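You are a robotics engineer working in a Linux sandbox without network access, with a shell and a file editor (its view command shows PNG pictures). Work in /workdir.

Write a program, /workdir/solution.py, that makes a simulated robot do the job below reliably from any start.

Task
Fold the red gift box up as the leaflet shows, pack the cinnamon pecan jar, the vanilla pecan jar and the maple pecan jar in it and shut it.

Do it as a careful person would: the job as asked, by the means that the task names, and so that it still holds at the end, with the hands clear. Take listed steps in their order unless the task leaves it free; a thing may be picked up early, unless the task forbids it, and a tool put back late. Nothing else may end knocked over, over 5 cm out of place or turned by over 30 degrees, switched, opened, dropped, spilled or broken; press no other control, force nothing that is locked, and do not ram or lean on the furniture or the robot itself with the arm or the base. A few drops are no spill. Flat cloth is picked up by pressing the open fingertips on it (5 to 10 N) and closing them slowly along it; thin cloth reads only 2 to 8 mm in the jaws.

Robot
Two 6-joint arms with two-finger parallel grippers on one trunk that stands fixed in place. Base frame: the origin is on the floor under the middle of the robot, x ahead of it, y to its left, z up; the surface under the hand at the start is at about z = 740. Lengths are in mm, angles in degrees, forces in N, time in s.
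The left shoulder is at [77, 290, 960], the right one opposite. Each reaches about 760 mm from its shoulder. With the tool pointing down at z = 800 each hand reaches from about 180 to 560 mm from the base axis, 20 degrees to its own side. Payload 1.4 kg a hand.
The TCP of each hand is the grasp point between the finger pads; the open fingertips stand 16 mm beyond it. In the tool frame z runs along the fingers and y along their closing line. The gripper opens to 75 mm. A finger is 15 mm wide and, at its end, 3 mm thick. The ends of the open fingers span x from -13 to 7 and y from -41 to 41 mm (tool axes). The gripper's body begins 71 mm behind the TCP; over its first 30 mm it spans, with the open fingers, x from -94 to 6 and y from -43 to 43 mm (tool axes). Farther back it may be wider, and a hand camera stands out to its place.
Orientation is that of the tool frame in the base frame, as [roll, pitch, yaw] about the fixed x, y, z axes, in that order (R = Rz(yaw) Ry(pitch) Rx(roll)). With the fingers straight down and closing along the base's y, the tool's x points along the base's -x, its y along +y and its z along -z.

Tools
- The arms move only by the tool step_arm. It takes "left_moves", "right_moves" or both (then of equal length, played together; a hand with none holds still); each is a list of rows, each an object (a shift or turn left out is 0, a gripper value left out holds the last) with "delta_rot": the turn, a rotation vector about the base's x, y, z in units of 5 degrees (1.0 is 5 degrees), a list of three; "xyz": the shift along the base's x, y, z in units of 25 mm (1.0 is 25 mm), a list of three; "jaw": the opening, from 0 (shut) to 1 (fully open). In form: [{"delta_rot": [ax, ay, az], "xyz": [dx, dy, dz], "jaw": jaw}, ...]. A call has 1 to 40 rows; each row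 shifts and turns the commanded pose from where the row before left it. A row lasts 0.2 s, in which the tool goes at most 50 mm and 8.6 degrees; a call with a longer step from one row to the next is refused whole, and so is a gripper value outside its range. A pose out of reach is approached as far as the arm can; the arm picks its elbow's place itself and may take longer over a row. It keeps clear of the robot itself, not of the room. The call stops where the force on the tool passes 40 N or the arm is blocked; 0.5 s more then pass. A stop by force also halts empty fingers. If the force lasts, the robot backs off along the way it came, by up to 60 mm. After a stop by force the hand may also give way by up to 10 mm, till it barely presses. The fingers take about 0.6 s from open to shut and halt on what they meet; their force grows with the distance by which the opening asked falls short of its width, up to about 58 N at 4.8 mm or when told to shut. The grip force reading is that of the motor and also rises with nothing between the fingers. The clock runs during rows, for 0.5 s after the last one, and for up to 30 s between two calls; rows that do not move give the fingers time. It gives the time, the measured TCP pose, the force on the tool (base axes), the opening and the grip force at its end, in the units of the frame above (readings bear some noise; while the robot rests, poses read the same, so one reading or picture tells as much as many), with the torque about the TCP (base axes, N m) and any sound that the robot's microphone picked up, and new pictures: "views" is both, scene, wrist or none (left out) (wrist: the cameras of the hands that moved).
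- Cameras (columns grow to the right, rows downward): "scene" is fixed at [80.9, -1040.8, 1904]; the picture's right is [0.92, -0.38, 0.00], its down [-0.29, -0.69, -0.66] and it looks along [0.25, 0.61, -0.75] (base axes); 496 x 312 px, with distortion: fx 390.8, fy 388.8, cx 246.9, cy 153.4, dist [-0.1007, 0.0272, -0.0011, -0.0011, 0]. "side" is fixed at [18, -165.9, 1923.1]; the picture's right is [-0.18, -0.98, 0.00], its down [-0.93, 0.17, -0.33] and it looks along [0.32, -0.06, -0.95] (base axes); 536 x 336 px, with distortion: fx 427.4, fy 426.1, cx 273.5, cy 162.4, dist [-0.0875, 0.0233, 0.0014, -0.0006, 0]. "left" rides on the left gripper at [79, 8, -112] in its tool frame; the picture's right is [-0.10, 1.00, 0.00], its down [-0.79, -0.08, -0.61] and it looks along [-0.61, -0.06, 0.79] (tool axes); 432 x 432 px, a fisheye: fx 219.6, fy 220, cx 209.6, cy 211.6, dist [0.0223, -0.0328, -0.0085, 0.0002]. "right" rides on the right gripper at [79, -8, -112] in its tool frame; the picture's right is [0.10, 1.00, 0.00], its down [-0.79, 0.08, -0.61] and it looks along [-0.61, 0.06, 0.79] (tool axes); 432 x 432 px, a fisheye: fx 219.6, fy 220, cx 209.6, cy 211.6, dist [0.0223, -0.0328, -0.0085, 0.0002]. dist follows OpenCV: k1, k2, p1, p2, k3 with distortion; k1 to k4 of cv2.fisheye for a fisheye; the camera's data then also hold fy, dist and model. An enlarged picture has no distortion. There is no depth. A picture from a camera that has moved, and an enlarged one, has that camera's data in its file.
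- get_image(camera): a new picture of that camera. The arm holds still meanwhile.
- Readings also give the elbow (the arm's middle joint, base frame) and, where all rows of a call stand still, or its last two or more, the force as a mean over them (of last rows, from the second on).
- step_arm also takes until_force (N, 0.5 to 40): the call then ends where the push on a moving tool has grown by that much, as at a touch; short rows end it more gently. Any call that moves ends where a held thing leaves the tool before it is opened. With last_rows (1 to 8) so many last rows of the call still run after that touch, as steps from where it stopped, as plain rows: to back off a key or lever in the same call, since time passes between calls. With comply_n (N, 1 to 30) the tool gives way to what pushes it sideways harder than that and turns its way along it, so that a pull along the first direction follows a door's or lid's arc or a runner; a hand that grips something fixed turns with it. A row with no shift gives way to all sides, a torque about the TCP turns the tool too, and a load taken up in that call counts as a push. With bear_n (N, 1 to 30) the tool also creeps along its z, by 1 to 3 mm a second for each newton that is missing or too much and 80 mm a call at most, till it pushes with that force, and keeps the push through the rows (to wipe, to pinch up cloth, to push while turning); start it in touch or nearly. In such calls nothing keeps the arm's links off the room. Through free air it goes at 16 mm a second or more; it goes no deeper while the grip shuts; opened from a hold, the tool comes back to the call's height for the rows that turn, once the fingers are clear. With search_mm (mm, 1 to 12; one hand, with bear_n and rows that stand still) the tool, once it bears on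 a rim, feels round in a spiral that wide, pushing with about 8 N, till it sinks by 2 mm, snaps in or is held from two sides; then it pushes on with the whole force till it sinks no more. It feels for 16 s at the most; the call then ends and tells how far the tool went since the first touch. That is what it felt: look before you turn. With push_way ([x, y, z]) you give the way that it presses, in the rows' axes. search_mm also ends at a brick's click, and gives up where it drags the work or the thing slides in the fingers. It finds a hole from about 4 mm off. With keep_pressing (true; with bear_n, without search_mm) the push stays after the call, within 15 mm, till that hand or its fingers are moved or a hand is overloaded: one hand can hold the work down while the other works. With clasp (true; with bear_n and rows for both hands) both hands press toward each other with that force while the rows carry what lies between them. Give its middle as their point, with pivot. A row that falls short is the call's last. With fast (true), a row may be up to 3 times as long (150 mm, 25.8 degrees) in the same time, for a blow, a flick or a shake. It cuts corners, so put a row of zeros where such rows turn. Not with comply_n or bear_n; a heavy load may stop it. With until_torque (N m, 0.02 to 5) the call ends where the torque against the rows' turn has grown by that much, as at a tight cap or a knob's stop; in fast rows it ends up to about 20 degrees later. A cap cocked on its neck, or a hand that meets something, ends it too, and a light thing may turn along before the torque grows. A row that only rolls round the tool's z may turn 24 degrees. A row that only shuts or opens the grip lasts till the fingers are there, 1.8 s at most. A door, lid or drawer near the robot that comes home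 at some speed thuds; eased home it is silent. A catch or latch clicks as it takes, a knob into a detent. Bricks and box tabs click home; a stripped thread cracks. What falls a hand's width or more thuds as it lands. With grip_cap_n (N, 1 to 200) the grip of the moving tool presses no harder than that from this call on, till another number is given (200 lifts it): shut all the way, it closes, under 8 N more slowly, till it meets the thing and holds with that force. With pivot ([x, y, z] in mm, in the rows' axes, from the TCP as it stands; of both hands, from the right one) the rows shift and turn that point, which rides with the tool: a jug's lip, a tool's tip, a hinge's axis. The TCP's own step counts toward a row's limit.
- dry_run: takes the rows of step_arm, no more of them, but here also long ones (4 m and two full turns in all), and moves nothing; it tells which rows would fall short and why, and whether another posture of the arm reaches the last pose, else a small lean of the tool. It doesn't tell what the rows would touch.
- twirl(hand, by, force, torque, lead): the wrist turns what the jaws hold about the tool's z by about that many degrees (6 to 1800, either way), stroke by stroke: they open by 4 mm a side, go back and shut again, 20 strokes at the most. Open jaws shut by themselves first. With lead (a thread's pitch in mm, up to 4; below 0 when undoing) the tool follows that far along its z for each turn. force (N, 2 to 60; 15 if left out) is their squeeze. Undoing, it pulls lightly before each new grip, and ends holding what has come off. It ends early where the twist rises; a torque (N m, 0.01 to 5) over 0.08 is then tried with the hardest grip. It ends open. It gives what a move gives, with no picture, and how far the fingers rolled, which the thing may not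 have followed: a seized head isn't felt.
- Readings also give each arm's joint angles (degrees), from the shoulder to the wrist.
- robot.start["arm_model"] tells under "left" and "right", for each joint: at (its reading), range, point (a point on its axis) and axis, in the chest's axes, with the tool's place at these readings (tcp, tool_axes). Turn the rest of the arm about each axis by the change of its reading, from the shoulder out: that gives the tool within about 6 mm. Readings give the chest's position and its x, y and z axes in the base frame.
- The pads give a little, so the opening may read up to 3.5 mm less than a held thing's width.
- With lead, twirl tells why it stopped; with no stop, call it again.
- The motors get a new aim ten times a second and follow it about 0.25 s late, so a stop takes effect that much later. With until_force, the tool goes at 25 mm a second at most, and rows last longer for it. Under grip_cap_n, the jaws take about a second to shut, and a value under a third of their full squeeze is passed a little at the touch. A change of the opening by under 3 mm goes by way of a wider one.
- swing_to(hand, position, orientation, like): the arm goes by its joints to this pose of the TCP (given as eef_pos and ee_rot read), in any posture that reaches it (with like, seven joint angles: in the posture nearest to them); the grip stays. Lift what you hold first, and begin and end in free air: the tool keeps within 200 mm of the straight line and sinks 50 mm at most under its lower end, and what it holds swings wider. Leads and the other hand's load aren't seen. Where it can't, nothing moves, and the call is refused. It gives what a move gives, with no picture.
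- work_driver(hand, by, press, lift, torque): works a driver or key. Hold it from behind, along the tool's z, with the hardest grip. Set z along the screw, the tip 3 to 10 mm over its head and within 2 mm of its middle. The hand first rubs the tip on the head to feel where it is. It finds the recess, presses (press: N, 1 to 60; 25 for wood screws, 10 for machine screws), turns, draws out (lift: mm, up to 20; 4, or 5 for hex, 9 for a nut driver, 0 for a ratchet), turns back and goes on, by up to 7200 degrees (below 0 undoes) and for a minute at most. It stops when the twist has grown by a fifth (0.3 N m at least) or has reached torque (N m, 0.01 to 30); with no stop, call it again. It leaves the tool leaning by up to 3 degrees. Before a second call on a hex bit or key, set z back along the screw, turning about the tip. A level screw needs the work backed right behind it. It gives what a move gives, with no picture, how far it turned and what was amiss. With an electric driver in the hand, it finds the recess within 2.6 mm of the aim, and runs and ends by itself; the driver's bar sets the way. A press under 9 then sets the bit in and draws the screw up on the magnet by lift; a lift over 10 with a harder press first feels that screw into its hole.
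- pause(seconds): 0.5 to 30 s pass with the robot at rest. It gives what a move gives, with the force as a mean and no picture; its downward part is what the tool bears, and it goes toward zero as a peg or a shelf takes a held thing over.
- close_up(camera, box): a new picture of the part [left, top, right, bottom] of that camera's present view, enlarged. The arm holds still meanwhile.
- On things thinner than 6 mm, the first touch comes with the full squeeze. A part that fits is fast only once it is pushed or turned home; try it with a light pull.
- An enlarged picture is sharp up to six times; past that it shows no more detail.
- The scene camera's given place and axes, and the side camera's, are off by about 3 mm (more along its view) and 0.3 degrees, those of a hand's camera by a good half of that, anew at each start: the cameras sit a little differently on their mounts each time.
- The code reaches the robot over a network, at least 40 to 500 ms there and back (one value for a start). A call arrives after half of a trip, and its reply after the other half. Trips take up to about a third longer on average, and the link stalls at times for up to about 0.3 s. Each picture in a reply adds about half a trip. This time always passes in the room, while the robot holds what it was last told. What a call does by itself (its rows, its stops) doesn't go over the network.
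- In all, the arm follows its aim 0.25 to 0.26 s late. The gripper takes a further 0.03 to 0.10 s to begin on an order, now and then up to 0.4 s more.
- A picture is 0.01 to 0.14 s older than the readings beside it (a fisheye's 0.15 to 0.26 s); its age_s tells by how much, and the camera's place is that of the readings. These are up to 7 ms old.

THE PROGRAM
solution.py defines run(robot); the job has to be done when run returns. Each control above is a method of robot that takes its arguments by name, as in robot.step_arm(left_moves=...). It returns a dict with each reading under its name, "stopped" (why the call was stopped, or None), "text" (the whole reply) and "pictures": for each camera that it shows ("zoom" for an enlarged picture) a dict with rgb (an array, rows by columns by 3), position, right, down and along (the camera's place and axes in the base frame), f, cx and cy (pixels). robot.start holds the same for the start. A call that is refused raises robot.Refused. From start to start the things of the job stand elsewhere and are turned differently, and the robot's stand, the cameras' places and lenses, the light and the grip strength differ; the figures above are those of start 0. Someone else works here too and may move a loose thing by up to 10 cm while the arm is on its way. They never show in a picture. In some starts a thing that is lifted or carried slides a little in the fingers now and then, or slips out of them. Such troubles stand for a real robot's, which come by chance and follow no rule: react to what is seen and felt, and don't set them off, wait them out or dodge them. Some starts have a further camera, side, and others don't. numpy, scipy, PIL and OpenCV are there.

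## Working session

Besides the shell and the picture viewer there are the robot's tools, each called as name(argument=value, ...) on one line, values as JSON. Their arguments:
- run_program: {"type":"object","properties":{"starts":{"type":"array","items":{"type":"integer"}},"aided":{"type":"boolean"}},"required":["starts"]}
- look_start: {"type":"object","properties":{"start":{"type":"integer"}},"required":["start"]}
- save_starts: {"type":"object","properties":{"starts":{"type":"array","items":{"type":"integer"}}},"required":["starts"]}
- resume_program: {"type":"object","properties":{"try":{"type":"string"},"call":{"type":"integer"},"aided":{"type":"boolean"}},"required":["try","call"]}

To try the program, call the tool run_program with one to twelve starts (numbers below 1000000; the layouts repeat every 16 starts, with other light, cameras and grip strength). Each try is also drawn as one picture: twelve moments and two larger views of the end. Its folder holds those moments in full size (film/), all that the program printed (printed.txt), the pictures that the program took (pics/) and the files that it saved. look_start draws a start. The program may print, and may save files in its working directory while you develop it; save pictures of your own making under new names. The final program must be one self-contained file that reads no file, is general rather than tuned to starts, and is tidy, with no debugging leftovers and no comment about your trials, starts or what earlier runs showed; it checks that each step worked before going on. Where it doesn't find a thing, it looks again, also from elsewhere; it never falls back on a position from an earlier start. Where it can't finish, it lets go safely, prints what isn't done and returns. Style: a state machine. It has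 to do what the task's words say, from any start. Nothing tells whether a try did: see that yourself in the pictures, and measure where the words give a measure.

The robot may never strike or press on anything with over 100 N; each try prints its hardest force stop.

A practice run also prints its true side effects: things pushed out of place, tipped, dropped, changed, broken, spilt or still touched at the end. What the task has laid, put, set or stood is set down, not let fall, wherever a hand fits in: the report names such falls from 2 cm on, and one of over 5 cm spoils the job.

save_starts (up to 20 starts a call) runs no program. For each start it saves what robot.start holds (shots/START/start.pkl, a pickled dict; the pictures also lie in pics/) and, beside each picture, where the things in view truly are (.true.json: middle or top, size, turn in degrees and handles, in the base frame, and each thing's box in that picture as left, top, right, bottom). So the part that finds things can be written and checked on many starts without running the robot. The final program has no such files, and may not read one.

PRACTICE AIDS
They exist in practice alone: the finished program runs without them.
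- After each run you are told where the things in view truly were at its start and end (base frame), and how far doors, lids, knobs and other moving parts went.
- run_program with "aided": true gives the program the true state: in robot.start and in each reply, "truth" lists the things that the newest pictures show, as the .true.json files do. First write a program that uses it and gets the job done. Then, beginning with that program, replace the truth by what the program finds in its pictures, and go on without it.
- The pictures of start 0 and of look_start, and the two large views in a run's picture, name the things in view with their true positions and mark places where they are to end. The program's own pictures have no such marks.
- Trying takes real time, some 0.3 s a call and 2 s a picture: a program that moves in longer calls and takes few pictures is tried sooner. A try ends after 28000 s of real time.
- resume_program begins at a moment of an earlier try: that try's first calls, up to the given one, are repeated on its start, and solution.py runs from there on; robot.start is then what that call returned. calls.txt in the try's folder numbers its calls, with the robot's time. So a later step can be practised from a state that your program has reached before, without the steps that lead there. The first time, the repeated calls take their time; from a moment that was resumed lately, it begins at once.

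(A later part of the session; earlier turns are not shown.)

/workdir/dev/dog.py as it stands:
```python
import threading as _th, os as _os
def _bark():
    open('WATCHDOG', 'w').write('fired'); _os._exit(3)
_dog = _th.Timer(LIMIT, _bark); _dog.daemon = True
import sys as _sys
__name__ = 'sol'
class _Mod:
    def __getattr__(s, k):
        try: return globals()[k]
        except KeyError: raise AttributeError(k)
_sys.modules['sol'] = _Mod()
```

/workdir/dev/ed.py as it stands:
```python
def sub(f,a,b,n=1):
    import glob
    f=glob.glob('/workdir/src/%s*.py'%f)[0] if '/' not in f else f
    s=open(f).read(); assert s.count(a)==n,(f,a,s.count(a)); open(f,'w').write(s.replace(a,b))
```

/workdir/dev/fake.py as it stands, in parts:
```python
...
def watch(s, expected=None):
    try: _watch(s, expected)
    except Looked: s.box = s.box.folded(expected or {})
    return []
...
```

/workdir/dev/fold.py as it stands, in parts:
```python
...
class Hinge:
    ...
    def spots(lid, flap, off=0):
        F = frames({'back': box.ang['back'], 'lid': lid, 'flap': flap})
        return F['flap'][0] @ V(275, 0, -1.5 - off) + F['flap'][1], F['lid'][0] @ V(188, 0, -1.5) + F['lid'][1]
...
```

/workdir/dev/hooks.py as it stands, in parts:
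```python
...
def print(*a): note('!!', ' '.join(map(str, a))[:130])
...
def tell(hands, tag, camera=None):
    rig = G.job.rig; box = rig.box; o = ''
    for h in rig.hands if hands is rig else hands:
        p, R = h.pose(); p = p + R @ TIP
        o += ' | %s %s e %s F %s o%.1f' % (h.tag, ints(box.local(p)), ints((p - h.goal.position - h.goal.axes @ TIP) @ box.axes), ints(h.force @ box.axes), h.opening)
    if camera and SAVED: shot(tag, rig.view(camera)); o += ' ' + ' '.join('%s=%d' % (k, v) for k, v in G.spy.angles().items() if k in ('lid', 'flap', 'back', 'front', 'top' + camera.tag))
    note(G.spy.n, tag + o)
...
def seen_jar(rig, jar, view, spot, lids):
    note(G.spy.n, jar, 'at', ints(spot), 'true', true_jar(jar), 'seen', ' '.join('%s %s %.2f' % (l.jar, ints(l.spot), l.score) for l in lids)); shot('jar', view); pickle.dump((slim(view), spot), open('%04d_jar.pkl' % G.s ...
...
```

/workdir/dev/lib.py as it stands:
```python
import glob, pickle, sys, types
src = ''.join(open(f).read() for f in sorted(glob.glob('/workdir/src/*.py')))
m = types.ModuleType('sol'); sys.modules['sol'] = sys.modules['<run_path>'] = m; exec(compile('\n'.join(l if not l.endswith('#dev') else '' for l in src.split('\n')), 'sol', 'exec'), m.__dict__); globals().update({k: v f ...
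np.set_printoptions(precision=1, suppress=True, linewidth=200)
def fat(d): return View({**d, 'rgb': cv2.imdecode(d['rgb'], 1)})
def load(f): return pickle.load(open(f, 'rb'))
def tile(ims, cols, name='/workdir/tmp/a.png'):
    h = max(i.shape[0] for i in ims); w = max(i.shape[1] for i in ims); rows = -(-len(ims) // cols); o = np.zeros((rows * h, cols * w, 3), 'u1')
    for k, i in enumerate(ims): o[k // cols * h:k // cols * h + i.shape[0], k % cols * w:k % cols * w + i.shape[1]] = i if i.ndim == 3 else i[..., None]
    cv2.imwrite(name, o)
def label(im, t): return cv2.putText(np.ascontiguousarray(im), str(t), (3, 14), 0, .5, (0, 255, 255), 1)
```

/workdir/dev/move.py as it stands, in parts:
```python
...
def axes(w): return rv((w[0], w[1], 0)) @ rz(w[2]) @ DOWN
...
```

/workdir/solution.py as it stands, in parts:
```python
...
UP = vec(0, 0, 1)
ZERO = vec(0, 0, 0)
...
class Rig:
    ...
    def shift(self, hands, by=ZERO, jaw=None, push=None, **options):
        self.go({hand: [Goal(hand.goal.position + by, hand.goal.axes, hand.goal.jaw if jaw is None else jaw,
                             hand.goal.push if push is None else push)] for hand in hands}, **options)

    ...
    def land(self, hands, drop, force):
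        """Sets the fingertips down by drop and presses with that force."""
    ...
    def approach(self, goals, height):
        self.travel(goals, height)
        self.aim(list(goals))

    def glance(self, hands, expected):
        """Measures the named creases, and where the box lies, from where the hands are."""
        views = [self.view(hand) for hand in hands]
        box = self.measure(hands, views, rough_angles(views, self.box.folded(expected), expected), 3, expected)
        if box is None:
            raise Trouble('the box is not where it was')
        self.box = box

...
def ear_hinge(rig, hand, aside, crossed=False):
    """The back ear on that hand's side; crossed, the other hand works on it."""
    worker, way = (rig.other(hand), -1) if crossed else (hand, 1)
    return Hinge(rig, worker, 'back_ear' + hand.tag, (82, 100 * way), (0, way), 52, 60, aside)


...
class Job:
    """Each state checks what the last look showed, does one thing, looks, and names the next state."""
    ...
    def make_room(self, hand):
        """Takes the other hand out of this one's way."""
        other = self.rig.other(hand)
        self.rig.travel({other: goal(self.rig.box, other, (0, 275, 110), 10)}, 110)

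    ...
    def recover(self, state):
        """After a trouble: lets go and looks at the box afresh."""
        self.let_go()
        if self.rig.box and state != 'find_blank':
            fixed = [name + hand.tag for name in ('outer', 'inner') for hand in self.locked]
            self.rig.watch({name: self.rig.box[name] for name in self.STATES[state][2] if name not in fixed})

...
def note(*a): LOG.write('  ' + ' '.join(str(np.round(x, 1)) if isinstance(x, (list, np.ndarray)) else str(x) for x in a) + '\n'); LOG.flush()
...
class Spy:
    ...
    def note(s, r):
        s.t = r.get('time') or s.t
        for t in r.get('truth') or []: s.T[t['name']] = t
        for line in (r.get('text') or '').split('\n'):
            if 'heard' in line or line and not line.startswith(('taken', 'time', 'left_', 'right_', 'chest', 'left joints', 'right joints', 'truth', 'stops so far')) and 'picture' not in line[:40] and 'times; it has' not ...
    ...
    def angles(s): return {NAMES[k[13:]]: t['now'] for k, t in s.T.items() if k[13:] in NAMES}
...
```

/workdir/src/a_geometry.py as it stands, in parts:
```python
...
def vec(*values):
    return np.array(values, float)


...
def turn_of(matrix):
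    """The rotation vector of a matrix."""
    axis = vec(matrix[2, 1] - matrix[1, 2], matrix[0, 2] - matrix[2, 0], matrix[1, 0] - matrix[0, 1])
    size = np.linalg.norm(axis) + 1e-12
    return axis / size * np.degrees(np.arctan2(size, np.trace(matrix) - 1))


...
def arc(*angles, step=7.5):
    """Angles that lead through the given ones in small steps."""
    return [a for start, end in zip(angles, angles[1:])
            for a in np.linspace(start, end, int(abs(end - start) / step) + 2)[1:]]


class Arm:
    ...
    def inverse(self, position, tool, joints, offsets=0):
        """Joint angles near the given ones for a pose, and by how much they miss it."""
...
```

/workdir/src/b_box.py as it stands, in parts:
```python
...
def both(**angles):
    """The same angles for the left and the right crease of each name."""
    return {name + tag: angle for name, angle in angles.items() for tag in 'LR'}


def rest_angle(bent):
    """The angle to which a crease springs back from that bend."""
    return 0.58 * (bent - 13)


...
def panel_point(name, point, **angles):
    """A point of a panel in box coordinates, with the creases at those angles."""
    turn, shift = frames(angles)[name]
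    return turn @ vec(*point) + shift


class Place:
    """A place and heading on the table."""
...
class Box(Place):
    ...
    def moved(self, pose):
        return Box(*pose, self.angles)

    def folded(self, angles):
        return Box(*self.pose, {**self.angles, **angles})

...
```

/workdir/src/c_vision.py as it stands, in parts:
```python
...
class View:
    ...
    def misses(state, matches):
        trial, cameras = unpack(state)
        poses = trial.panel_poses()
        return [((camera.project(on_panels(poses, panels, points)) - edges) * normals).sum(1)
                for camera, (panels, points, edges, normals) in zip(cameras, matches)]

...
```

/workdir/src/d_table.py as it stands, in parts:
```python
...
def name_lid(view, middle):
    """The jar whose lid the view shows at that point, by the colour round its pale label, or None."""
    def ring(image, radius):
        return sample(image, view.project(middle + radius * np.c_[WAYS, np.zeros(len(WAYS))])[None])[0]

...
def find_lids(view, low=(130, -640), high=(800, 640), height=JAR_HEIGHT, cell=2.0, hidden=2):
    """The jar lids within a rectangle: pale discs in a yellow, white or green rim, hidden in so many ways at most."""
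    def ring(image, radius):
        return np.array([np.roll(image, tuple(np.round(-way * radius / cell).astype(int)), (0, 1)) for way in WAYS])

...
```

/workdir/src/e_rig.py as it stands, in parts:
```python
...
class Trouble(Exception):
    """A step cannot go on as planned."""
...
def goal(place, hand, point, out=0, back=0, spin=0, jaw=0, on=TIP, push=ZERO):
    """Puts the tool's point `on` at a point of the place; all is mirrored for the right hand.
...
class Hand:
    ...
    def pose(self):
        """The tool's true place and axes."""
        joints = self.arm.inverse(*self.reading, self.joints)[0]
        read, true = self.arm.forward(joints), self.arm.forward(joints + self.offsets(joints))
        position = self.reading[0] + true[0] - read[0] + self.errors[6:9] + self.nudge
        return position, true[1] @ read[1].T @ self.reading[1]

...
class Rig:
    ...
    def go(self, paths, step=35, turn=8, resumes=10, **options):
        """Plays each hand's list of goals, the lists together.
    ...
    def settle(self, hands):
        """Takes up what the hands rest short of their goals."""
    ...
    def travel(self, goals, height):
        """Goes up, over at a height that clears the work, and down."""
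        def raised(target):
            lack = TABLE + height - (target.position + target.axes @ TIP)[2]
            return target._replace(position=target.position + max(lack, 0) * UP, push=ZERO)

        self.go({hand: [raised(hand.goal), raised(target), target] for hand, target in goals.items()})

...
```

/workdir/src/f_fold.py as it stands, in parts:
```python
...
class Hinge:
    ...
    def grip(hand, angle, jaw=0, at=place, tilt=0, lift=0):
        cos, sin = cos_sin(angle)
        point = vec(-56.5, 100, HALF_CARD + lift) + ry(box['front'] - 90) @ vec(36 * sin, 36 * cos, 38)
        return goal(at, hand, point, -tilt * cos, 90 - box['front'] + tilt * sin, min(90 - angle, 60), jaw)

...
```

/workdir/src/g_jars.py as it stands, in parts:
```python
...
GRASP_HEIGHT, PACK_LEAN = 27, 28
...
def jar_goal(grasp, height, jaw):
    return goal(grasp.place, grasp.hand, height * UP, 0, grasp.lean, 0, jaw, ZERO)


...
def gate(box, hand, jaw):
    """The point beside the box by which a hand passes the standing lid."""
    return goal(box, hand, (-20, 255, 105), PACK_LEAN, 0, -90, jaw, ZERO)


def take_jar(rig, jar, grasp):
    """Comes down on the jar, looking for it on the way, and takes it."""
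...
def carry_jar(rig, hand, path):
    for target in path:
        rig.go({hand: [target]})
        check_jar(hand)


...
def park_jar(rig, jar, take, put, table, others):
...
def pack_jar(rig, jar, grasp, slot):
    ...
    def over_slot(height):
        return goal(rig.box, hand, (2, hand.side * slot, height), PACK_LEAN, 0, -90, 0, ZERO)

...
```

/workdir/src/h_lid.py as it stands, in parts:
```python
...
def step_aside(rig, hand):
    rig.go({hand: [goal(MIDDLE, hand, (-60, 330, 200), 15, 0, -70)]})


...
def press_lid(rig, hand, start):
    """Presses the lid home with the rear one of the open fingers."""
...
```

View /workdir/tmp/a.png

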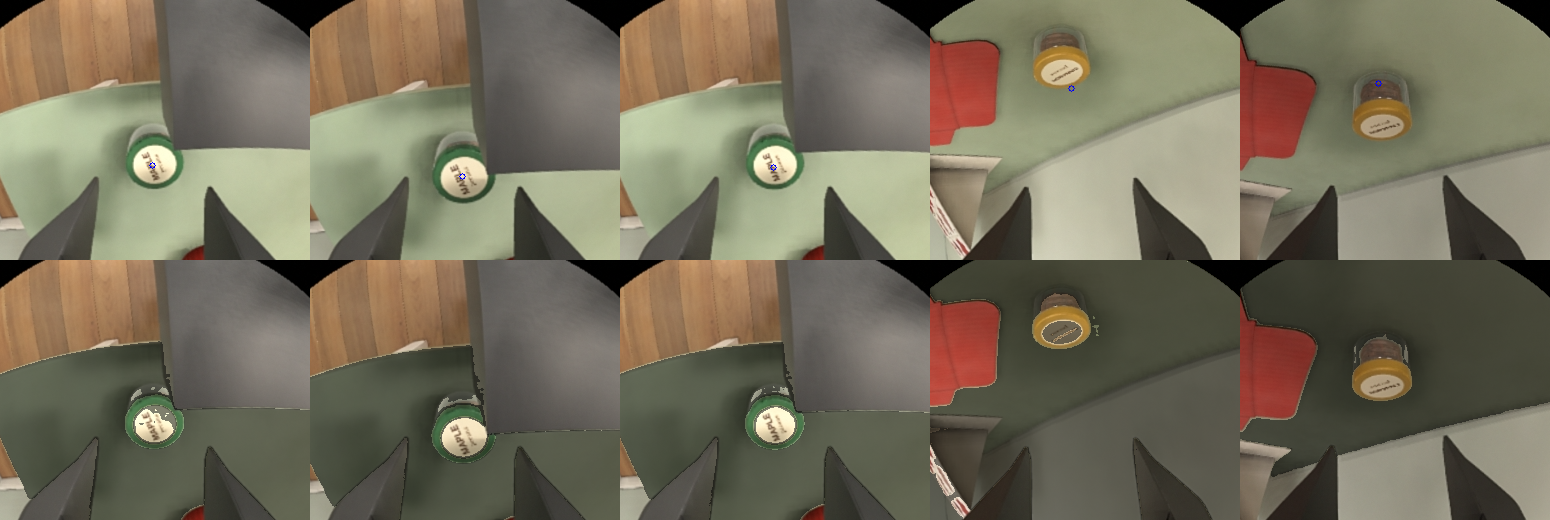

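```bash
cd /workdir; sed -n '33,39p' runs/078_start33/calls.txt | cut -c1-420; sed -n '99,104p' runs/078_start17/calls.txt | cut -c1-420; cat > tmp/t.py <<'E'
import sys; sys.path.insert(0,'/workdir/dev')
from lib import *
for f in sorted(glob.glob('/workdir/runs/078_start17/*jar.pkl'))+sorted(glob.glob('/workdir/runs/078_start33/00[367]*jar.pkl')):
    v,spot=load(f); print(f[-22:],spot,v['position']-vec(*spot,740),'elev %.1f az %.1f'%(np.degrees(np.arcsin(-v['along'][2])),np.degrees(np.arctan2(v['along'][1],v['along'][0]))))
for f in ('078_start33/s38','078_start17/s103','078_start17/s75'):
    job=load('/workdir/runs/%s.pkl'%f)[0]; h=job.rig.left; print(f,h.joints,h.bias,h.errors,h.nudge,h.pose()[0]-h.goal.position,turn_of(h.pose()[1]@h.goal.axes.T),h.arm.inverse(*h.reading,h.joints))
print(h.arm.range)
E
python3 tmp/t.py; sed -n '41,109p' src/a_geometry.py
```

```text
33 31.0 s dry_run
34 34.2 s step_arm
35 35.0 s step_arm
36 36.1 s step_arm
37 37.1 s step_arm
38 37.3 s get_image
39 37.5 s get_image
99 83.4 s step_arm
100 84.4 s step_arm
101 85.2 s step_arm
102 86.0 s step_arm
103 86.0 s get_image
104 86.1 s get_image
8_start17/0038_jar.pkl [663.   62.4] [-103.4   95.9  160.9] elev 9.5 az -43.4
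8_start17/0043_jar.pkl [672.5  53.8] [-107.7   97.5  135.8] elev 9.5 az -43.3
8_start17/0070_jar.pkl [662.7  65.6] [-102.    95.3  160.9] elev 9.3 az -43.6
8_start17/0075_jar.pkl [678.7  48.8] [-111.7   98.5  132.1] elev 8.6 az -43.4
8_start17/0103_jar.pkl [666.1  61.9] [-100.1   93.8  159.7] elev 8.3 az -43.4
8_start17/0131_jar.pkl [667.1  60.7] [-104.7   95.6  162.1] elev 9.0 az -43.4
8_start17/0159_jar.pkl [663.9  59.4] [-103.4   95.4  161. ] elev 9.4 az -43.3
8_start33/0038_jar.pkl [671.8  58.8] [-108.4   73.5  159. ] elev 8.1 az -33.4
8_start33/0066_jar.pkl [670.6  58.1] [-111.    74.4  158.2] elev 9.4 az -33.3
8_start33/0071_jar.pkl [683.9  45.7] [-117.4   76.9  134.1] elev 8.1 az -33.2
078_start33/s38 [ 20.3  73.9  19.2  40.3  81.9 -11.5] [ 0.7 -0.1 -2.1  0.1  0.4  0.1] [ 0.3 -0.1 -0.   2.   1.6  4.7  7.6  2.  -2.1  1.2  1.2] [-1.4 -0.7 -1. ] [ 4.2 -2.   6.3] [-0.7 -1.4 -0. ] (array([ 20.3,  73.9,  19.1,  40.3,  81.8, -11.5]), np.float64(0.03259871259349797))
078_start17/s103 [ 19.1  77.   14.1  43.6  74.5 -20.3] [ 8.  -3.7  5.9 -1.  -1.4 -0.1] [ 0.3 -1.1  0.5  2.6  1.5  5.   6.2  4.4 -4.6  1.6  3.5] [-0.7 -1.1 -0.4] [ 3.5 -1.9  2.9] [-0.4 -1.2  0.1] (array([ 19.1,  75.5,  17. ,  42.2,  74.5, -20.3]), np.float64(0.045152843883720685))
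078_start17/s75 [ 19.9  78.1  18.1  38.8  74.6 -19.3] [0. 0. 0. 0. 0. 0.] [ 0.3 -1.   0.5  2.6  1.5  5.   6.1  4.6 -4.2  1.7  3.6] [-0.4 -0.1 -0.3] [-8.1  2.8 -5.6] [-0.7 -0.4  0. ] (array([ 19.8,  78.4,  17.5,  39.1,  74.5, -19.4]), np.float64(0.03488927266225014))
[[-148.  173.]
 [ -88.  118.]
 [   2.  175.]
 [ -88.   88.]
 [   2.  178.]
 [-118.  118.]]

def rx(angle):
    return rotation((angle, 0, 0))


def ry(angle):
    return rotation((0, angle, 0))


def rz(angle):
    return rotation((0, 0, angle))


def cos_sin(angle):
    return np.cos(np.radians(angle)), np.sin(np.radians(angle))


def unit(v):
    return v / (np.linalg.norm(v, axis=-1, keepdims=True) + 1e-12)


def wrap(angle):
    return (angle + 180) % 360 - 180


def arc(*angles, step=7.5):
    """Angles that lead through the given ones in small steps."""
    return [a for start, end in zip(angles, angles[1:])
            for a in np.linspace(start, end, int(abs(end - start) / step) + 2)[1:]]


class Arm:
    """The kinematics of one arm."""
    JOINTS = [0, 1, 3, 4, 5, 6]

    def __init__(self, model, chest):
        self.home = np.array(model['at'])[self.JOINTS]
        self.range = np.array(model['range'])[self.JOINTS]
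        self.points = np.array(model['point'])[self.JOINTS] + chest
        self.axes = unit(np.array(model['axis'], float)[self.JOINTS])
        self.tcp = np.array(model['tcp']) + chest
        u, _, vt = np.linalg.svd(np.array(model['tool_axes']).T)
        self.tool = u @ vt

    def forward(self, joints):
        """The tool's place and axes, and a point and the direction of each joint's axis."""
        turn, shift, points, axes = np.eye(3), ZERO, [], []
        for point, axis, angle in zip(self.points, self.axes, joints - self.home):
            points.append(turn @ point + shift)
            axes.append(turn @ axis)
            turn = turn @ rotation(axis * angle)
            shift = points[-1] - turn @ point
        return turn @ self.tcp + shift, turn @ self.tool, np.array(points), np.array(axes)

    def inverse(self, position, tool, joints, offsets=0):
        """Joint angles near the given ones for a pose, and by how much they miss it."""
        for _ in range(60):
            place, now, points, axes = self.forward(joints)
            error = np.r_[position - place, 200 * np.radians(turn_of(tool @ now.T))]
            if np.linalg.norm(error) < 0.05:
                break
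            jacobian = np.vstack([np.cross(axes, place - points).T, 200 * axes.T])
            damping = (30 + 200 * np.linalg.norm(error)) * np.eye(6)
            step = np.degrees(np.linalg.solve(jacobian.T @ jacobian + damping, jacobian.T @ error))
            step *= min(1, 20 / (np.abs(step).max() + 1e-9))
            joints = np.clip(joints + step, self.range[:, 0] + offsets, self.range[:, 1] + offsets)
        return joints, np.linalg.norm(error)
```

```bash
cd /workdir; cat dev/fake.py | cut -c1-260
```

```text
# offline kinematic check of the stages: from fake import *; trial(stage, x, y, yaw)
import sys, pickle, os, glob
exec(''.join(l for f in sorted(glob.glob('/workdir/src/*.py')) for l in open(f) if not l.rstrip().endswith('#dev')))
from scipy.spatial import cKDTree
from scipy.spatial.transform import Rotation as Rot
np.set_printoptions(precision=0, suppress=True, linewidth=200)
def _box(lo, hi, g=12):
    ax = [np.linspace(a, b, max(2, int((b - a) / g) + 1)) for a, b in zip(lo, hi)]; P = np.stack(np.meshgrid(*ax), -1).reshape(-1, 3)
    return P[((P == lo) | (P == hi)).any(1)]
OUT = np.array([(6.5,16),(-7,16),(-38.5,-21),(-54.5,-37),(-70.5,-46),(-91.5,-52),(-91.5,-62),(6.5,-62)], float)
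_f = np.concatenate([np.linspace(a, b, int(np.linalg.norm(b - a) / 5) + 2) for a, b in zip(OUT, np.roll(OUT, -1, 0))])
import functools
@functools.lru_cache(None)
def cloud(name, w):
    t = np.interp(-_f[:, 1], (-16, 12, 54), (3, 8.5, 25)); sg = 1 if name == 'left' else -1
    parts = {'finger': np.concatenate([np.c_[_f[:, 0], s * (w / 2 + k * t), _f[:, 1]] for s in (1, -1) for k in (0, 1)]),
      'body': np.r_[_box(vec(-94, -48, -85), vec(6, 48, -68)), _box(vec(-92, -w / 2 - 25, -72), vec(6, w / 2 + 25, -66))],
      'motor': np.array([(-44 + r * np.cos(a), r * np.sin(a), z) for z in range(-270, -80, 15) for r in [32 if z > -170 else 45] for a in np.arange(0, 6.28, .4)]),
      'camera': np.r_[np.linspace((-14, 0, -105), (80, 8 * sg, -118), 14), _box(vec(72, 8 * sg - 14, -140), vec(104, 8 * sg + 14, -106))]}
    return np.concatenate(list(parts.values())), np.concatenate([[k] * len(v) for k, v in parts.items()])
HANDS = ('left', 'right'); START = pickle.load(open('/workdir/shots/9/start.pkl', 'rb'))
class Fake:
    Refused = RuntimeError
    def __init__(s):
        s.start = START; s.r = {k: v for k, v in s.start.items() if k not in ('pictures', 'truth')}; s.r['text'] = 'heard click click'; s.r['stopped'] = None
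        s.arm = {h: Arm(s.start['arm_model'][h], s.start['chest position']) for h in HANDS}; s.p = {h: Hand(h, START).reading for h in HANDS}
        s.q = {h: s.arm[h].home.copy() for h in HANDS}; s.w = dict.fromkeys(HANDS, 75.); s.t = 0; s.worst = {}; s.path = []; s.n = 0
    def note(s, k, d, what):
        if d < s.worst.get(k, (1e9,))[0]: s.worst[k] = (float(d), '%s@%d' % (what, s.n))
    def clouds(s):
        C = {}
        for h in HANDS:
            P, lab = cloud(h, round(s.w[h] / 5) * 5); C[h] = (P @ s.p[h][1].T + s.p[h][0], lab, P)
        return C
    def check(s):
        C = s.clouds(); L = {}
        for h in HANDS:
            P, lab, T = C[h]; m = T[:, 2] < -5; k = np.argmin(P[m, 2]); s.note('table', P[m, 2][k] - TABLE, h[0] + lab[m][k])
            d = np.hypot(np.maximum(P[:, 0] - 155, 0), np.maximum(np.abs(P[:, 2] - 812) - 23, 0)); s.note('beam', d.min(), h[0] + lab[d.argmin()])
            J = s.arm[h].forward(s.q[h])[2]; L[h] = np.r_[np.linspace(J[2], J[3], 12), np.linspace(J[3], J[4], 4)]
            m = np.minimum(s.q[h] - s.arm[h].range[:, 0], s.arm[h].range[:, 1] - s.q[h]); s.note('joint', m.min(), h[0] + str(m.argmin()))
        d, i = cKDTree(C['left'][0][::2]).query(C['right'][0][::2], distance_upper_bound=60); k = d.argmin()
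        if d[k] < 60: s.note('hands', d[k], C['left'][1][2 * i[k]][:3] + '/' + C['right'][1][2 * k][:3])
        s.note('hands', cKDTree(L['left']).query(L['right'])[0].min() - 90, 'arms')
        for a, b in (HANDS, HANDS[::-1]): s.note('hands', np.linalg.norm(C[a][0][::2, None] - L[b], axis=-1).min() - 45, a[0] + 'hand/arm')
    def dry_run(s, **kw): return {'text': ''}
    def step_arm(s, left_moves=None, right_moves=None, **kw):
        M = {h: m for h, m in zip(HANDS, (left_moves, right_moves)) if m}; s.n += 1; n = len(left_moves or right_moves)
        for k in range(n):
            for h, m in M.items():
                r = m[k]; s.p[h] = s.p[h][0] + 25 * np.array(r['xyz']), rotation(5 * np.array(r['delta_rot'])) @ s.p[h][1]; s.w[h] = max(75 * r['jaw'], 2)
                s.q[h], miss = s.arm[h].inverse(*s.p[h], s.q[h])
            s.path.append(dict(s.p))
            if (n - 1 - k) % 2 == 0: s.check()
            s.t += .2
        for h in HANDS:
            s.r[h + '_eef_pos'] = s.p[h][0]; s.r[h + '_ee_rot'] = Rot.from_matrix(s.p[h][1]).as_euler('xyz', degrees=True); s.r[h + '_opening'] = s.w[h]
            s.r[h + '_joint angles'] = np.insert(s.q[h], 2, 0); s.r[h + '_force'] = [0, 0, 0]
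        s.t += .8; s.r['time'] = s.t; return dict(s.r)
    def report(s, lim={'table': 3, 'beam': 15, 'joint': 6, 'hands': 35, 'miss': -1}):
        return ' '.join('%s=%d(%s)' % (k, *v) for k, v in s.worst.items() if v[0] < lim[k]) or 'ok'
Hand.JOINT_STIFFNESS = Hand.JOINT_STIFFNESS * 1.0
_adv = Hand.advance
def _advance(h, code, joints):
    r = _adv(h, code, joints); FAKE.note('miss', -r[3], h.tag); return (*r[:3], 0)
Hand.advance = _advance
Rig.land = lambda s, hands, drop, force: s.shift(hands, -drop * UP)
Rig.aim = Rig.settle = lambda s, hands: None
def _glance(s, hands, expected): s.box = s.box.folded(expected)
Rig.glance = _glance
class Looked(Exception): pass
def _view(s, hand): raise Looked
Rig.view = _view; _watch = Rig.watch
def watch(s, expected=None):
    try: _watch(s, expected)
    except Looked: s.box = s.box.folded(expected or {})
    return []
Rig.watch = watch
S1 = {'front': 86, **both(front_ear=-34)}; S2 = {**S1, **both(front_ear=85)}; S3 = {**S2, **both(back_ear=92)}; S4 = {**S3, **both(outer=37, inner=17)}
STAGES = {'fpry': ('front_wall', {}, 2), 'fpush': ('front_wall', {'front': 52}, 1), 'twist': ('front_ears', S1, 1), 'epry': ('back_ears', S2, 4), 'epush': ('back_ears', {**S2, **both(back_ear=60)}, 1), 'sides': ('side_walls', S3, 2), 'lock': ('lock_left', S4, 
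Job.slide_to = Job.carry_to = lambda *a: False
S5 = {**S4, 'back': 83, 'front': 86, **both(outer=90, top=80, inner=99)}; S6 = {**S5, **both(wing=93)}
STAGES.update(wings=('fold_wings', S5, 2), flap=('shut_lid', S6, 1), tuck=('shut_lid', {**S6, 'flap': 55}, 1), press=('shut_lid', {**S6, 'flap': 80, 'lid': 85}, 1))
def trial(stage, *pose):
    global FAKE, EAR_X
    FAKE = Fake(); job = Job(FAKE); state, angles, n = STAGES[stage]; job.rig.box = Box(*pose, angles); job.work = job.ear_place = Place(*pose); EAR_X = pose[0]
    job.rig.watch(); FAKE.worst = {}; FAKE.n = 0
    for _ in range(n): getattr(job, state)()
    return FAKE
if __name__ == '__main__':
    xs, ys, yaws = (eval('[%s]' % a) for a in sys.argv[2:5])
    for st in sys.argv[1].split(','):
        for yaw in yaws:
            for x in xs:
                print(st, 'yaw', yaw, 'x', x, ' | '.join('%d: %s' % (y, trial(st, x, y, yaw).report()) for y in ys), flush=True)
```

```bash
cd /workdir/dev; sed -i "s/s.note('joint', m.min(), h\[0\] + str(m.argmin()))/s.note('joint', m.min(), h[0] + str(m.argmin())); s.note('elbow', s.q[h][2], h[0])/; s/lim={'table': 3,/lim={'elbow': 40, 'table': 3,/" fake.py; (python3 fake.py fpry,fpush,twist 400,440 -80,0,85 0 & python3 fake.py epry,epush,sides,lock 340,365 -80,0,85 0 > ../tmp/f2.txt & python3 fake.py lockr,wings 408,425,442 0,25 0 > ../tmp/f3.txt &  python3 fake.py flap,tuck,press 387,404,421 -5,18,45 0 > ../tmp/f4.txt; wait) | cut -c1-260; cat ../tmp/f[234].txt | cut -c1-260
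```

```text
fpry yaw 0 x 400 -80: ok | 0: table=2(rfinger@5) | 85: ok
fpry yaw 0 x 440 -80: ok | 0: table=1(rfinger@5) | 85: ok
fpush yaw 0 x 400 -80: ok | 0: ok | 85: ok
fpush yaw 0 x 440 -80: ok | 0: ok | 85: ok
twist yaw 0 x 400 -80: ok | 0: ok | 85: ok
twist yaw 0 x 440 -80: ok | 0: ok | 85: ok
epry yaw 0 x 340 -80: table=-2(rfinger@5) | 0: ok | 85: table=-1(lfinger@25)
epry yaw 0 x 365 -80: table=-3(rfinger@5) elbow=32(r@2) | 0: ok | 85: table=-2(lfinger@25) elbow=36(l@22)
epush yaw 0 x 340 -80: ok | 0: ok | 85: ok
epush yaw 0 x 365 -80: ok | 0: ok | 85: ok
sides yaw 0 x 340 -80: ok | 0: ok | 85: ok
sides yaw 0 x 365 -80: ok | 0: ok | 85: ok
lock yaw 0 x 340 -80: ok | 0: ok | 85: ok
lock yaw 0 x 365 -80: ok | 0: ok | 85: elbow=27(r@2)
lockr yaw 0 x 408 0: ok | 25: ok
lockr yaw 0 x 425 0: ok | 25: ok
lockr yaw 0 x 442 0: ok | 25: ok
wings yaw 0 x 408 0: hands=19(arms@3) | 25: hands=19(arms@3)
wings yaw 0 x 425 0: hands=19(arms@3) | 25: hands=19(arms@3)
wings yaw 0 x 442 0: hands=19(arms@3) | 25: hands=19(arms@3)
flap yaw 0 x 387 -5: hands=33(lhand/arm@7) | 18: hands=31(lhand/arm@7) | 45: hands=30(lhand/arm@7)
flap yaw 0 x 404 -5: hands=34(lhand/arm@7) | 18: hands=32(lhand/arm@7) | 45: hands=31(lhand/arm@7)
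flap yaw 0 x 421 -5: ok | 18: hands=33(lhand/arm@7) | 45: hands=32(lhand/arm@7)
tuck yaw 0 x 387 -5: ok | 18: ok | 45: ok
tuck yaw 0 x 404 -5: ok | 18: ok | 45: ok
tuck yaw 0 x 421 -5: miss=-2(L@1) elbow=23(l@2) | 18: elbow=37(l@2) | 45: ok
press yaw 0 x 387 -5: ok | 18: ok | 45: ok
press yaw 0 x 404 -5: ok | 18: ok | 45: ok
press yaw 0 x 421 -5: ok | 18: ok | 45: ok
```

```bash
cd /workdir; cat > tmp/e3.py <<'E'
import sys,re; sys.path.insert(0,'/workdir/dev')
from ed import sub
sub('d','def name_lid(view, middle):','def name_lid(view, middle, hidden):')
sub('d','''    even = np.sort(label.min(1))[3] > 0.78 * paper.min() and np.sort(ring(view.rgb, 8)[:, 1])[9] > 0.8 * paper[1]
''','''    even = np.sort(label.min(1))[hidden + 1] > 0.78 * paper.min()
    filled = np.sort(ring(view.rgb, 8)[:, 1])[9] > 0.8 * paper[1]
''')
sub('d','(even and standing','(even and filled and standing')
sub('d','jar = name_lid(view, middle)','jar = name_lid(view, middle, hidden)')
sub('g','''        misses, slack, joints = [], [], hand.arm.home
        for height in (90, GRASP_HEIGHT):
            joints, miss = hand.arm.inverse(*jar_goal(grasp, height, 75)[:2], joints)
            misses.append(miss)
            slack.append(np.abs(hand.arm.range - joints[:, None]).min())
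''','''        misses, slack, joints = [], [], hand.arm.home
        for height in (90, GRASP_HEIGHT):
            joints, miss = hand.arm.inverse(*jar_goal(grasp, height, 75)[:2], joints)
            misses.append(miss)
            slack.append(hand.arm.slack(joints))
''')
sub('a','''    JOINTS = [0, 1, 3, 4, 5, 6]
''','''    JOINTS = [0, 1, 3, 4, 5, 6]
    ELBOW, LEAST_BEND = 2, 33
''')
sub('a','''        return joints, np.linalg.norm(error)
''','''        return joints, np.linalg.norm(error)

    def slack(self, joints):
        """How far the joints are from their limits, and the elbow from being stretched."""
        return min(np.abs(self.range - joints[:, None]).min(), joints[self.ELBOW] - self.LEAST_BEND)
''')
sub('g','(PACK_LEAN, 14, 0, 38, -14, 43, 46, 49)','(PACK_LEAN, 14, 0, 39, -14, 49, 53)')
sub('g','''def take_jar(rig, jar, grasp):
    """Comes down on the jar, looking for it on the way, and takes it."""''','''def take_jar(rig, jar, grasp, spots):
    """Comes down on the jar, looking for it on the way, and takes it. Keeps the jars' spots up to date."""''')
sub('g','''    for tolerance, height in ((25, 75 + higher), (7, 66)):
        rig.settle([hand])
        spot, view = grasp.place.pose[:2], rig.view(hand)
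        lids = [lid for lid in find_lids(view, spot - 60, spot + 60, cell=1.0)
                if np.linalg.norm(lid.spot - spot) < tolerance]
        seen_jar(rig, jar, view, spot, lids)  #dev
        if not lids:
            raise Trouble(f'the {jar} jar is not where it was')
        grasp = grasp._replace(place=Place(*max(lids, key=lambda lid: lid.score).spot, grasp.place.yaw))
        rig.go({hand: [jar_goal(grasp, height, 75)]}, step=20)
''','''    for height in (75 + higher, 66):
        rig.settle([hand])
        spot, view = spots.pop(jar), rig.view(hand)
        lids = [lid for lid in find_lids(view, spot - 75, spot + 75, cell=1.0, hidden=4)
                if lid.jar == jar and lid.score > 0.15]
        seen_jar(rig, jar, view, spot, lids)  #dev
        if not lids:
            raise Trouble(f'the {jar} jar is not where it was')
        spots[jar] = max(lids, key=lambda lid: lid.score).spot
        if np.linalg.norm(spots[jar] - spot) > 15:
            raise Trouble(f'the {jar} jar stands elsewhere')
        grasp = grasp._replace(place=Place(*spots[jar], grasp.place.yaw))
        rig.go({hand: [jar_goal(grasp, height, 75)]}, step=20)
    del spots[jar]
''')
sub('g','''def park_jar(rig, jar, take, put, table, others):
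    take = take_jar(rig, jar, take)
''','''def park_jar(rig, take, put, table, others):
    """Carries the jar just taken to its new spot, as low as the way allows."""
''')
sub('g','''def pack_jar(rig, jar, grasp, slot):
    box, hand = rig.box, grasp.hand
''','''def pack_jar(rig, grasp, slot):
    """Carries the jar just taken round the lid and stands it in the box."""
    hand = grasp.hand
''')
sub('g','''    rig.go({hand: [gate(box, hand, 75)]})
    grasp = take_jar(rig, jar, grasp)
    carry_jar(rig, hand, [jar_goal(grasp, 90, 0), gate(box, hand, 0), over_slot(105)])''','''    carry_jar(rig, hand, [jar_goal(grasp, 90, 0), gate(rig.box, hand, 0), over_slot(105)])''')
sub('i','''        del self.jars[jar]
        park_jar(self.rig, jar, take, put, self.table, others)''','''        park_jar(self.rig, take_jar(self.rig, jar, take, self.jars), put, self.table, others)''')
sub('i','''            del self.jars[jar]
            pack_jar(rig, jar, grasp, slot)''','''            rig.go({hand: [gate(rig.box, hand, 75)]})
            pack_jar(rig, take_jar(rig, jar, grasp, self.jars), slot)''')
sub('i',"out of the way', 9,","out of the way', 12,")
sub('i',"'packing the jars', 12,","'packing the jars', 16,")
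sub('i','''        if slope < 6 and box['flap'] > 70:
            return 'done'
        if slope < 22 and box['flap'] > 70:
            step_aside(rig, rig.right)
            press_lid(rig, rig.left, box['lid'] - 25)
            rig.watch({'lid': 96, 'flap': 82})
''','''        tucked = slope < 25 and panel_point('flap', (290, 0, 0), **box.angles)[0] > -70
        if tucked and slope < 7:
            return 'done'
        if tucked:
            step_aside(rig, rig.right)
            press_lid(rig, rig.left, box['lid'] - 25)
            rig.watch({'lid': 96, 'flap': 82})
        elif box['lid'] > 50:
            raise Trouble('the tuck flap is not in the box')
''')
sub('e','''        self.travel({hand: goal(stand, hand, (-10, 165, 225), 25, 12, -90, 75) for hand in self.hands}, 130)
''','''        point, out = ((-10, 150, 285), 40) if self.box['back'] > 60 else ((-10, 165, 225), 25)
        self.travel({hand: goal(stand, hand, point, out, 12, -90, 75) for hand in self.hands}, 130)
''')
sub('h','Place(404, 18, 0)','Place(399, 24, 0)')
sub('h','''    rig.go({hand: [grip(hand, wing, np.interp(wing, (0, 50), (leaning, 7)))
                   for wing in [*np.linspace(start[hand], 100, 13), 80, 60]]
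            + [grip(hand, 56, 4, 30)] * 3 + [grip(hand, 56, 4, 30, 35)] for hand in rig.hands})
    rig.box = box.moved(place.pose)
''','''    rig.go({hand: [grip(hand, wing, np.interp(wing, (0, 50), (leaning, 7))) for wing in np.linspace(start[hand], 64, 9)]
            for hand in rig.hands})
    rig.box = box.moved(place.pose).folded(both(wing=rest_angle(64)))
    for hand in rig.hands:
        rig.go({hand: [grip(hand, wing, 7) for wing in arc(64, 101, 64)]})
    rig.go({hand: [grip(hand, 58, 7)] + [grip(hand, 56, 4, 30)] * 3 + [grip(hand, 56, 4, 30, 35)]
            for hand in rig.hands})
''')
sub('h','''bends them in and takes the box to the place by them."""''','''takes the box to the place by them and bends them in, one by one."""''')
sub('h','''    tell(rig, 'flap top', hand)  #dev
''','''    tell(rig, 'flap top', hand)  #dev
    rig.box = box.folded({'flap': rest})
''')
E
python3 tmp/e3.py; cd dev; python3 fake.py wings,lockr 408,442 -25,25 0 | cut -c1-200 & python3 fake.py flap,tuck 384,414 0,45 0 | cut -c1-200; wait; cat t_park.py; python3 t_park.py '078_start17' ; python3 t_park.py '078_start33'; cat ../build.sh
```

```text
flap yaw 0 x 384 0: hands=32(lhand/arm@7) | 45: hands=30(lhand/arm@7)
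flap yaw 0 x 414 0: hands=34(lhand/arm@7) | 45: hands=31(lhand/arm@7)
tuck yaw 0 x 384 0: ok | 45: ok
tuck yaw 0 x 414 0: elbow=35(l@2) | 45: ok
wings yaw 0 x 408 -25: ok | 25: ok
wings yaw 0 x 442 -25: ok | 25: ok
lockr yaw 0 x 408 -25: ok | 25: ok
lockr yaw 0 x 442 -25: ok | 25: ok
from lib import *
class R:
    Refused=RuntimeError
    def dry_run(s,**k): return {'text':''}
for d in sorted(glob.glob('/workdir/runs/'+sys.argv[1])):
    f=d+'/s29.pkl'
    try: job=load(f)[0]
    except Exception as e: continue
    job.rig.robot=R(); o=[]
    def park(rig,jar,take,put,table,others): o.append((jar,take.place.pose.round(),put.place.pose.round(),take.lean))
    m.park_jar=park; m.step_aside=lambda *a:None; job.rig.watch=lambda:None
    try:
        for _ in range(6):
            if job.clear_jars()!='clear_jars': break
    except Trouble as t: o.append(t)
    print(d[-12:],job.work.pose,*o)
#!/bin/bash
# build.sh final | build.sh SECONDS [UNTIL state] [SAVED run/sNNN] [max troubles]
cd /workdir
if [ "$1" = final ]; then cat src/*.py | grep -v '#dev$' > solution.py
else (sed "s/LIMIT/$1/" dev/dog.py; cat src/*.py; echo "UNTIL, SAVED, TROUBLES = '$2', '$3', ${4:-3}"; cat dev/hooks.py) > solution.py; fi
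python3 -m py_compile solution.py; dateTraceback (most recent call last):
  File "/workdir/dev/t_park.py", line 14, in <module>
    if job.clear_jars()!='clear_jars': break
       ~~~~~~~~~~~~~~^^
  File "sol", line 1659, in clear_jars
  File "sol", line 1648, in put_aside
  File "sol", line 1354, in take_jar
  File "sol", line 853, in travel
  File "sol", line 799, in go
AttributeError: 'R' object has no attribute 'step_arm'
Traceback (most recent call last):
  File "/workdir/dev/t_park.py", line 14, in <module>
    if job.clear_jars()!='clear_jars': break
       ~~~~~~~~~~~~~~^^
  File "sol", line 1659, in clear_jars
  File "sol", line 1648, in put_aside
  File "sol", line 1354, in take_jar
  File "sol", line 853, in travel
  File "sol", line 799, in go
AttributeError: 'R' object has no attribute 'step_arm'
```

```bash
cd /workdir/dev; sed -i "s/def park(rig,jar,take,put,table,others): o.append((jar,take.place.pose.round(),put.place.pose.round(),take.lean))/def park(rig,take,put,table,others): o.append('%s>%s@%d'%(take.place.pose.round(),put.place.pose.round(),take.lean))/; s/m.park_jar=park;/m.park_jar=park; m.take_jar=lambda rig,jar,g,s:g;/" t_park.py; (python3 t_park.py '078_start*' > ../tmp/p1.txt & python3 t_park.py '076_start*' > ../tmp/p2.txt; wait; cat ../tmp/p[12].txt | tr -s ' ' | sed 's/\. / /g; s/\.\]/]/g')
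cd ..; cat > tmp/exp_pry.py <<'E'

def pry2(rig, hinges, height, cap, presses, deficit, inside=0, tops=(118, 120, 120)):
    hands, length = [hinge.hand for hinge in hinges], hinges[0].length
    wide = min(length + 11, 75)
    rig.approach({hinge.hand: hinge.goal(hinge.outward * length / 2 + 10 * UP, 87.5, wide) for hinge in hinges}, height)
    above = {hand: hand.goal.position[2] for hand in hands}
    rig.land(hands, 10, 20)
    level = {hand: hand.goal.position[2] - above[hand] + 11.5 for hand in hands}
    def play(steps, lift=0, **options):
        rig.go({hinge.hand: [hinge.goal((level[hinge.hand] + lift) * UP - hinge.outward * max((gap - length) / 2, inside), angle,
                                        gap if gap == wide else gap - deficit, gap / 2, -press * UP)
                             for angle, gap, press in steps] for hinge in hinges}, **options)
    o = []
    for low, top, press in zip((87.5, 89, 89), tops, presses):
        play([(low, wide, 0.7 * press)] * 2 + [(low, length + inside, press)] * 5, grip_cap_n=cap)
        a = hands[0].opening, hands[0].force[2]
        play([(angle, length + inside, press) for angle in (89, 91, 93, 96, top)], turn=4)
        rig.view(hands[0]); o.append('%.0f(F%.0f)>%.0f(F%.0f)=%d' % (*a, hands[0].opening, hands[0].force[2], G.spy.angles().get(hinges[0].name, -99)))
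        play([(top, wide, 8)] * 2)
    play([(100, wide, 0)], lift=30, grip_cap_n=200)
    rig.glance(hands, {hinge.name: 14 for hinge in hinges})
    note('EXP', cap, presses, deficit, inside, o, G.spy.angles().get(hinges[0].name))
def _exp(self):
    rig = self.rig; hand = rig.left; self.make_room(hand)
    for args in VARIANTS:
        try:
            hinge = ear_hinge(rig, hand, 12)
            pry2(rig, [hinge], 40, *args)
            rig.travel({hand: hinge.goal(hinge.outward * 42 + 25 * UP, 90)}, 40); rig.land([hand], 22, 8); rig.shift([hand], 30 * UP, push=ZERO)
            rig.glance([hand], {hinge.name: 5})
        except Trouble as t:
            note('EXP', args, t); self.recover('back_ears'); self.make_room(hand)
    raise Stop
Job.back_ears = _exp
VARIANTS = [(12, (20, 14, 12), 12), (12, (20, 14, 12), 12), (8.5, (20, 14, 12), 12), (12, (20, 18, 18), 12), (12, (20, 14, 12), 5.5), (8.5, (16, 16, 16), 5.5),
            (8.5, (16, 16, 16), 5.5, 4), (12, (20, 14, 12), 5.5, 4), (6, (14, 14, 14), 12), (6, (14, 14, 14), 12, 4), (12, (20, 14, 12), 12, 4)]
E
./build.sh 1200 "" 078_start24/s183 3; cat tmp/exp_pry.py >> solution.py
```

```text
/078_start17 [400 -80 0] [663 62 -30]>[580 240 -30]@49 [475 188 -40]>[460 280 -20]@28
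/078_start19 [400 -80 0] [431 208 -30]>[420 300 -20]@28 [ 472 -356 0]>[ 300 -460 10]@28
/078_start23 [ 400 -120 0] [ 339 -399 0]>[ 340 -500 -10]@28
/078_start24 [400 -25 0] [434 296 -20]>[440 340 -10]@28 [504 159 -40]>[520 240 -30]@28
/078_start25 [400 0 0] [602 225 -30]>[580 360 -10]@28 [ 359 -277 20]>[ 360 -380 10]@28
/078_start26 [400 0 0]
/078_start27 [400 -40 0] [415 260 -30]>[440 340 -10]@28
/078_start31 [400 -80 0] [383 231 -20]>[420 300 -20]@28 [535 182 -30]>[540 240 -30]@28
/078_start33 [400 -80 0] [672 59 -30]>[580 240 -30]@49 [480 185 -40]>[460 280 -20]@28
/078_start36 [400 85 0] [406 403 0]>[400 460 10]@28 [389 297 -20]>[500 360 -10]@28
/078_start39 [ 400 -120 0] [ 340 -399 0]>[ 340 -500 -10]@28
/078_start44 [400 15 0]
s/076_start0 [400 0 0] [576 125 -40]>[580 240 -30]@28
s/076_start1 [400 -80 0] [678 50 -30]>[580 260 -20]@49 [484 181 -40]>[460 280 -20]@28
/076_start11 [400 -30 0] [409 262 -30]>[420 340 -10]@28
/076_start12 [400 30 0]
/076_start13 [400 0 0] [434 300 -20]>[500 300 -20]@28
/076_start14 [435 0 0]
s/076_start2 [435 0 0] [560 191 -30]>[520 380 -10]@28
s/076_start3 [400 -80 0] [425 206 -30]>[420 300 -20]@28 [ 468 -356 0]>[ 300 -460 10]@28
s/076_start4 [400 85 0] [405 406 0]>[400 460 10]@28 [389 298 -20]>[500 360 -10]@28
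s/076_start5 [400 0 0] [ 289 -210 60]>[ 280 -460 10]@28
s/076_start6 [400 -80 0]
s/076_start8 [400 -30 0] [437 296 -20]>[440 340 -10]@28 [504 162 -40]>[520 240 -30]@28
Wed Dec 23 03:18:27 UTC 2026
```

resume_program(try="078_start24", call=183, aided=true)

```text
start 24: the program ran to its end; ended at 254 s after 24 calls; force stops 0; side effects: none; picture: runs/079_start24/film.png
truly, at the start (base frame, mm): red gift box middle [329.0, -112.0, 741.0], turned -107.0 degrees; cinnamon pecan jar middle [442.0, 289.0, 761.0], turned 74.0 degrees; red gift box inside top [333.0, -113.0, 743.0], turned -107.0 degrees; vanilla pecan jar middle [510.0, 152.0, 761.0], turned -16.0 degrees; maple pecan jar middle [315.0, -424.0, 761.0], turned -19.0 degrees; red gift box left wall top middle [380.0, 53.0, 741.0], turned to 0.0 degrees (shut 90.0, open 0.0); red gift box left front ear middle [283.0, 34.0, 741.0], turned to -0.0 degrees (shut 90.0, open 0.0); red gift box left inner wall middle [391.0, 86.0, 741.0], turned to 0.0 degrees (shut 90.0, open 0.0); red gift box left outer wall middle [370.0, 18.0, 741.0], turned to -0.0 degrees (shut 90.0, open 0.0); red gift box left back ear middle [450.0, -18.0, 741.0], turned to 0.0 degrees (shut 90.0, open 0.0); red gift box front wall middle [245.0, -85.0, 741.0], turned to 0.0 degrees (shut 90.0, open 0.0); large flame ring middle [305.0, 280.0, 749.0], turned -81.0 degrees; red gift box right outer wall middle [289.0, -241.0, 741.0], turned to -0.0 degrees (shut 90.0, open 0.0); red gift box right front ear middle [209.0, -205.0, 741.0], turned to -0.0 degrees (shut 90.0, open 0.0); red gift box back wall middle [415.0, -138.0, 741.0], turned to -0.0 degrees (shut 90.0, open 0.0); red gift box right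 wall top middle [278.0, -276.0, 741.0], turned to 0.0 degrees (shut 90.0, open 0.0)
truly, at the end (base frame, mm): red gift box middle [350.0, -29.0, 742.0], turned -90.0 degrees; cinnamon pecan jar middle [449.0, 334.0, 761.0], turned 84.0 degrees; red gift box inside top [354.0, -29.0, 743.0], turned -90.0 degrees; vanilla pecan jar middle [529.0, 234.0, 761.0], turned -5.0 degrees; maple pecan jar middle [315.0, -424.0, 761.0], turned -19.0 degrees; red gift box left back ear middle [437.0, 96.0, 744.0], turned to 6.0 degrees (shut 90.0, open 0.0); red gift box left outer wall middle [349.0, 107.0, 742.0], turned to -0.0 degrees (shut 90.0, open 0.0); red gift box left wall top middle [349.0, 143.0, 742.0], turned to 0.5 degrees (shut 90.0, open 0.0); red gift box left lid wing middle [526.0, 88.0, 742.0], turned to 0.2 degrees (shut 90.0, open 0.0); red gift box left front ear middle [315.0, 75.0, 774.0], turned to 81.0 degrees (shut 90.0, open 0.0); red gift box left inner wall middle [349.0, 178.0, 742.0], turned to -0.0 degrees (shut 90.0, open 0.0); red gift box back wall middle [439.0, -28.0, 742.0], turned to -0.0 degrees (shut 90.0, open 0.0); red gift box right inner wall middle [350.0, -236.0, 742.0], turned to -0.0 degrees (shut 90.0, open 0.0); red gift box right wall top middle [350.0, -201.0, 742.0], turned to 0.2 degrees (shut 90.0, open 0.0); red gift box lid middle [526.0, -28.0, 742.0], turned to 0.0 degrees (shut 90.0, open 0.0); ramekin middle [445.0, -420.0, 763.0], turned -86.0 degrees
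truly, parts that move: red gift box left wall top turns from 90 (shut) to 0 (open) degrees: 0 at the start, 0 to 0.8 on the way, 0.5 at the end; red gift box left front ear turns from 90 (shut) to 0 (open) degrees: -0 at the start, -78 to 158.8 on the way, 81 at the end; red gift box left inner wall turns from 90 (shut) to 0 (open) degrees: 0 at the start, 0 to 0 on the way, -0 at the end; red gift box left outer wall turns from 90 (shut) to 0 (open) degrees: -0 at the start, -0 to 0.3 on the way, -0 at the end; red gift box left back ear turns from 90 (shut) to 0 (open) degrees: 0 at the start, 0 to 30 on the way, 6 at the end; red gift box front wall turns from 90 (shut) to 0 (open) degrees: 0 at the start, 0 to 161.4 on the way, 85.9 at the end; red gift box right outer wall turns from 90 (shut) to 0 (open) degrees: -0 at the start, -0 to 0.6 on the way, 0.2 at the end; red gift box right front ear turns from 90 (shut) to 0 (open) degrees: -0 at the start, -78 to 159 on the way, 81.2 at the end
```

```bash
cd /workdir; grep "EXP\|END\|Error" runs/079_start24/log.txt | cut -c1-200
```

```text
    note('EXP', cap, presses, deficit, inside, o, G.spy.angles().get(hinges[0].name))
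numpy._core._exceptions._UFuncNoLoopError: ufunc 'multiply' did not contain a loop with signature matching types (dtype('<U18'), dtype('float64')) -> None
# END crashed t=253 real=40 cpu=1
```

```bash
cd /workdir; sed -i "s/deficit, inside, o, G.spy/deficit, inside, ' '.join(o), G.spy/" tmp/exp_pry.py; ./build.sh 1200 "" 078_start24/s183 3; cat tmp/exp_pry.py >> solution.py
```

```text
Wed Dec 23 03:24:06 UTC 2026
```

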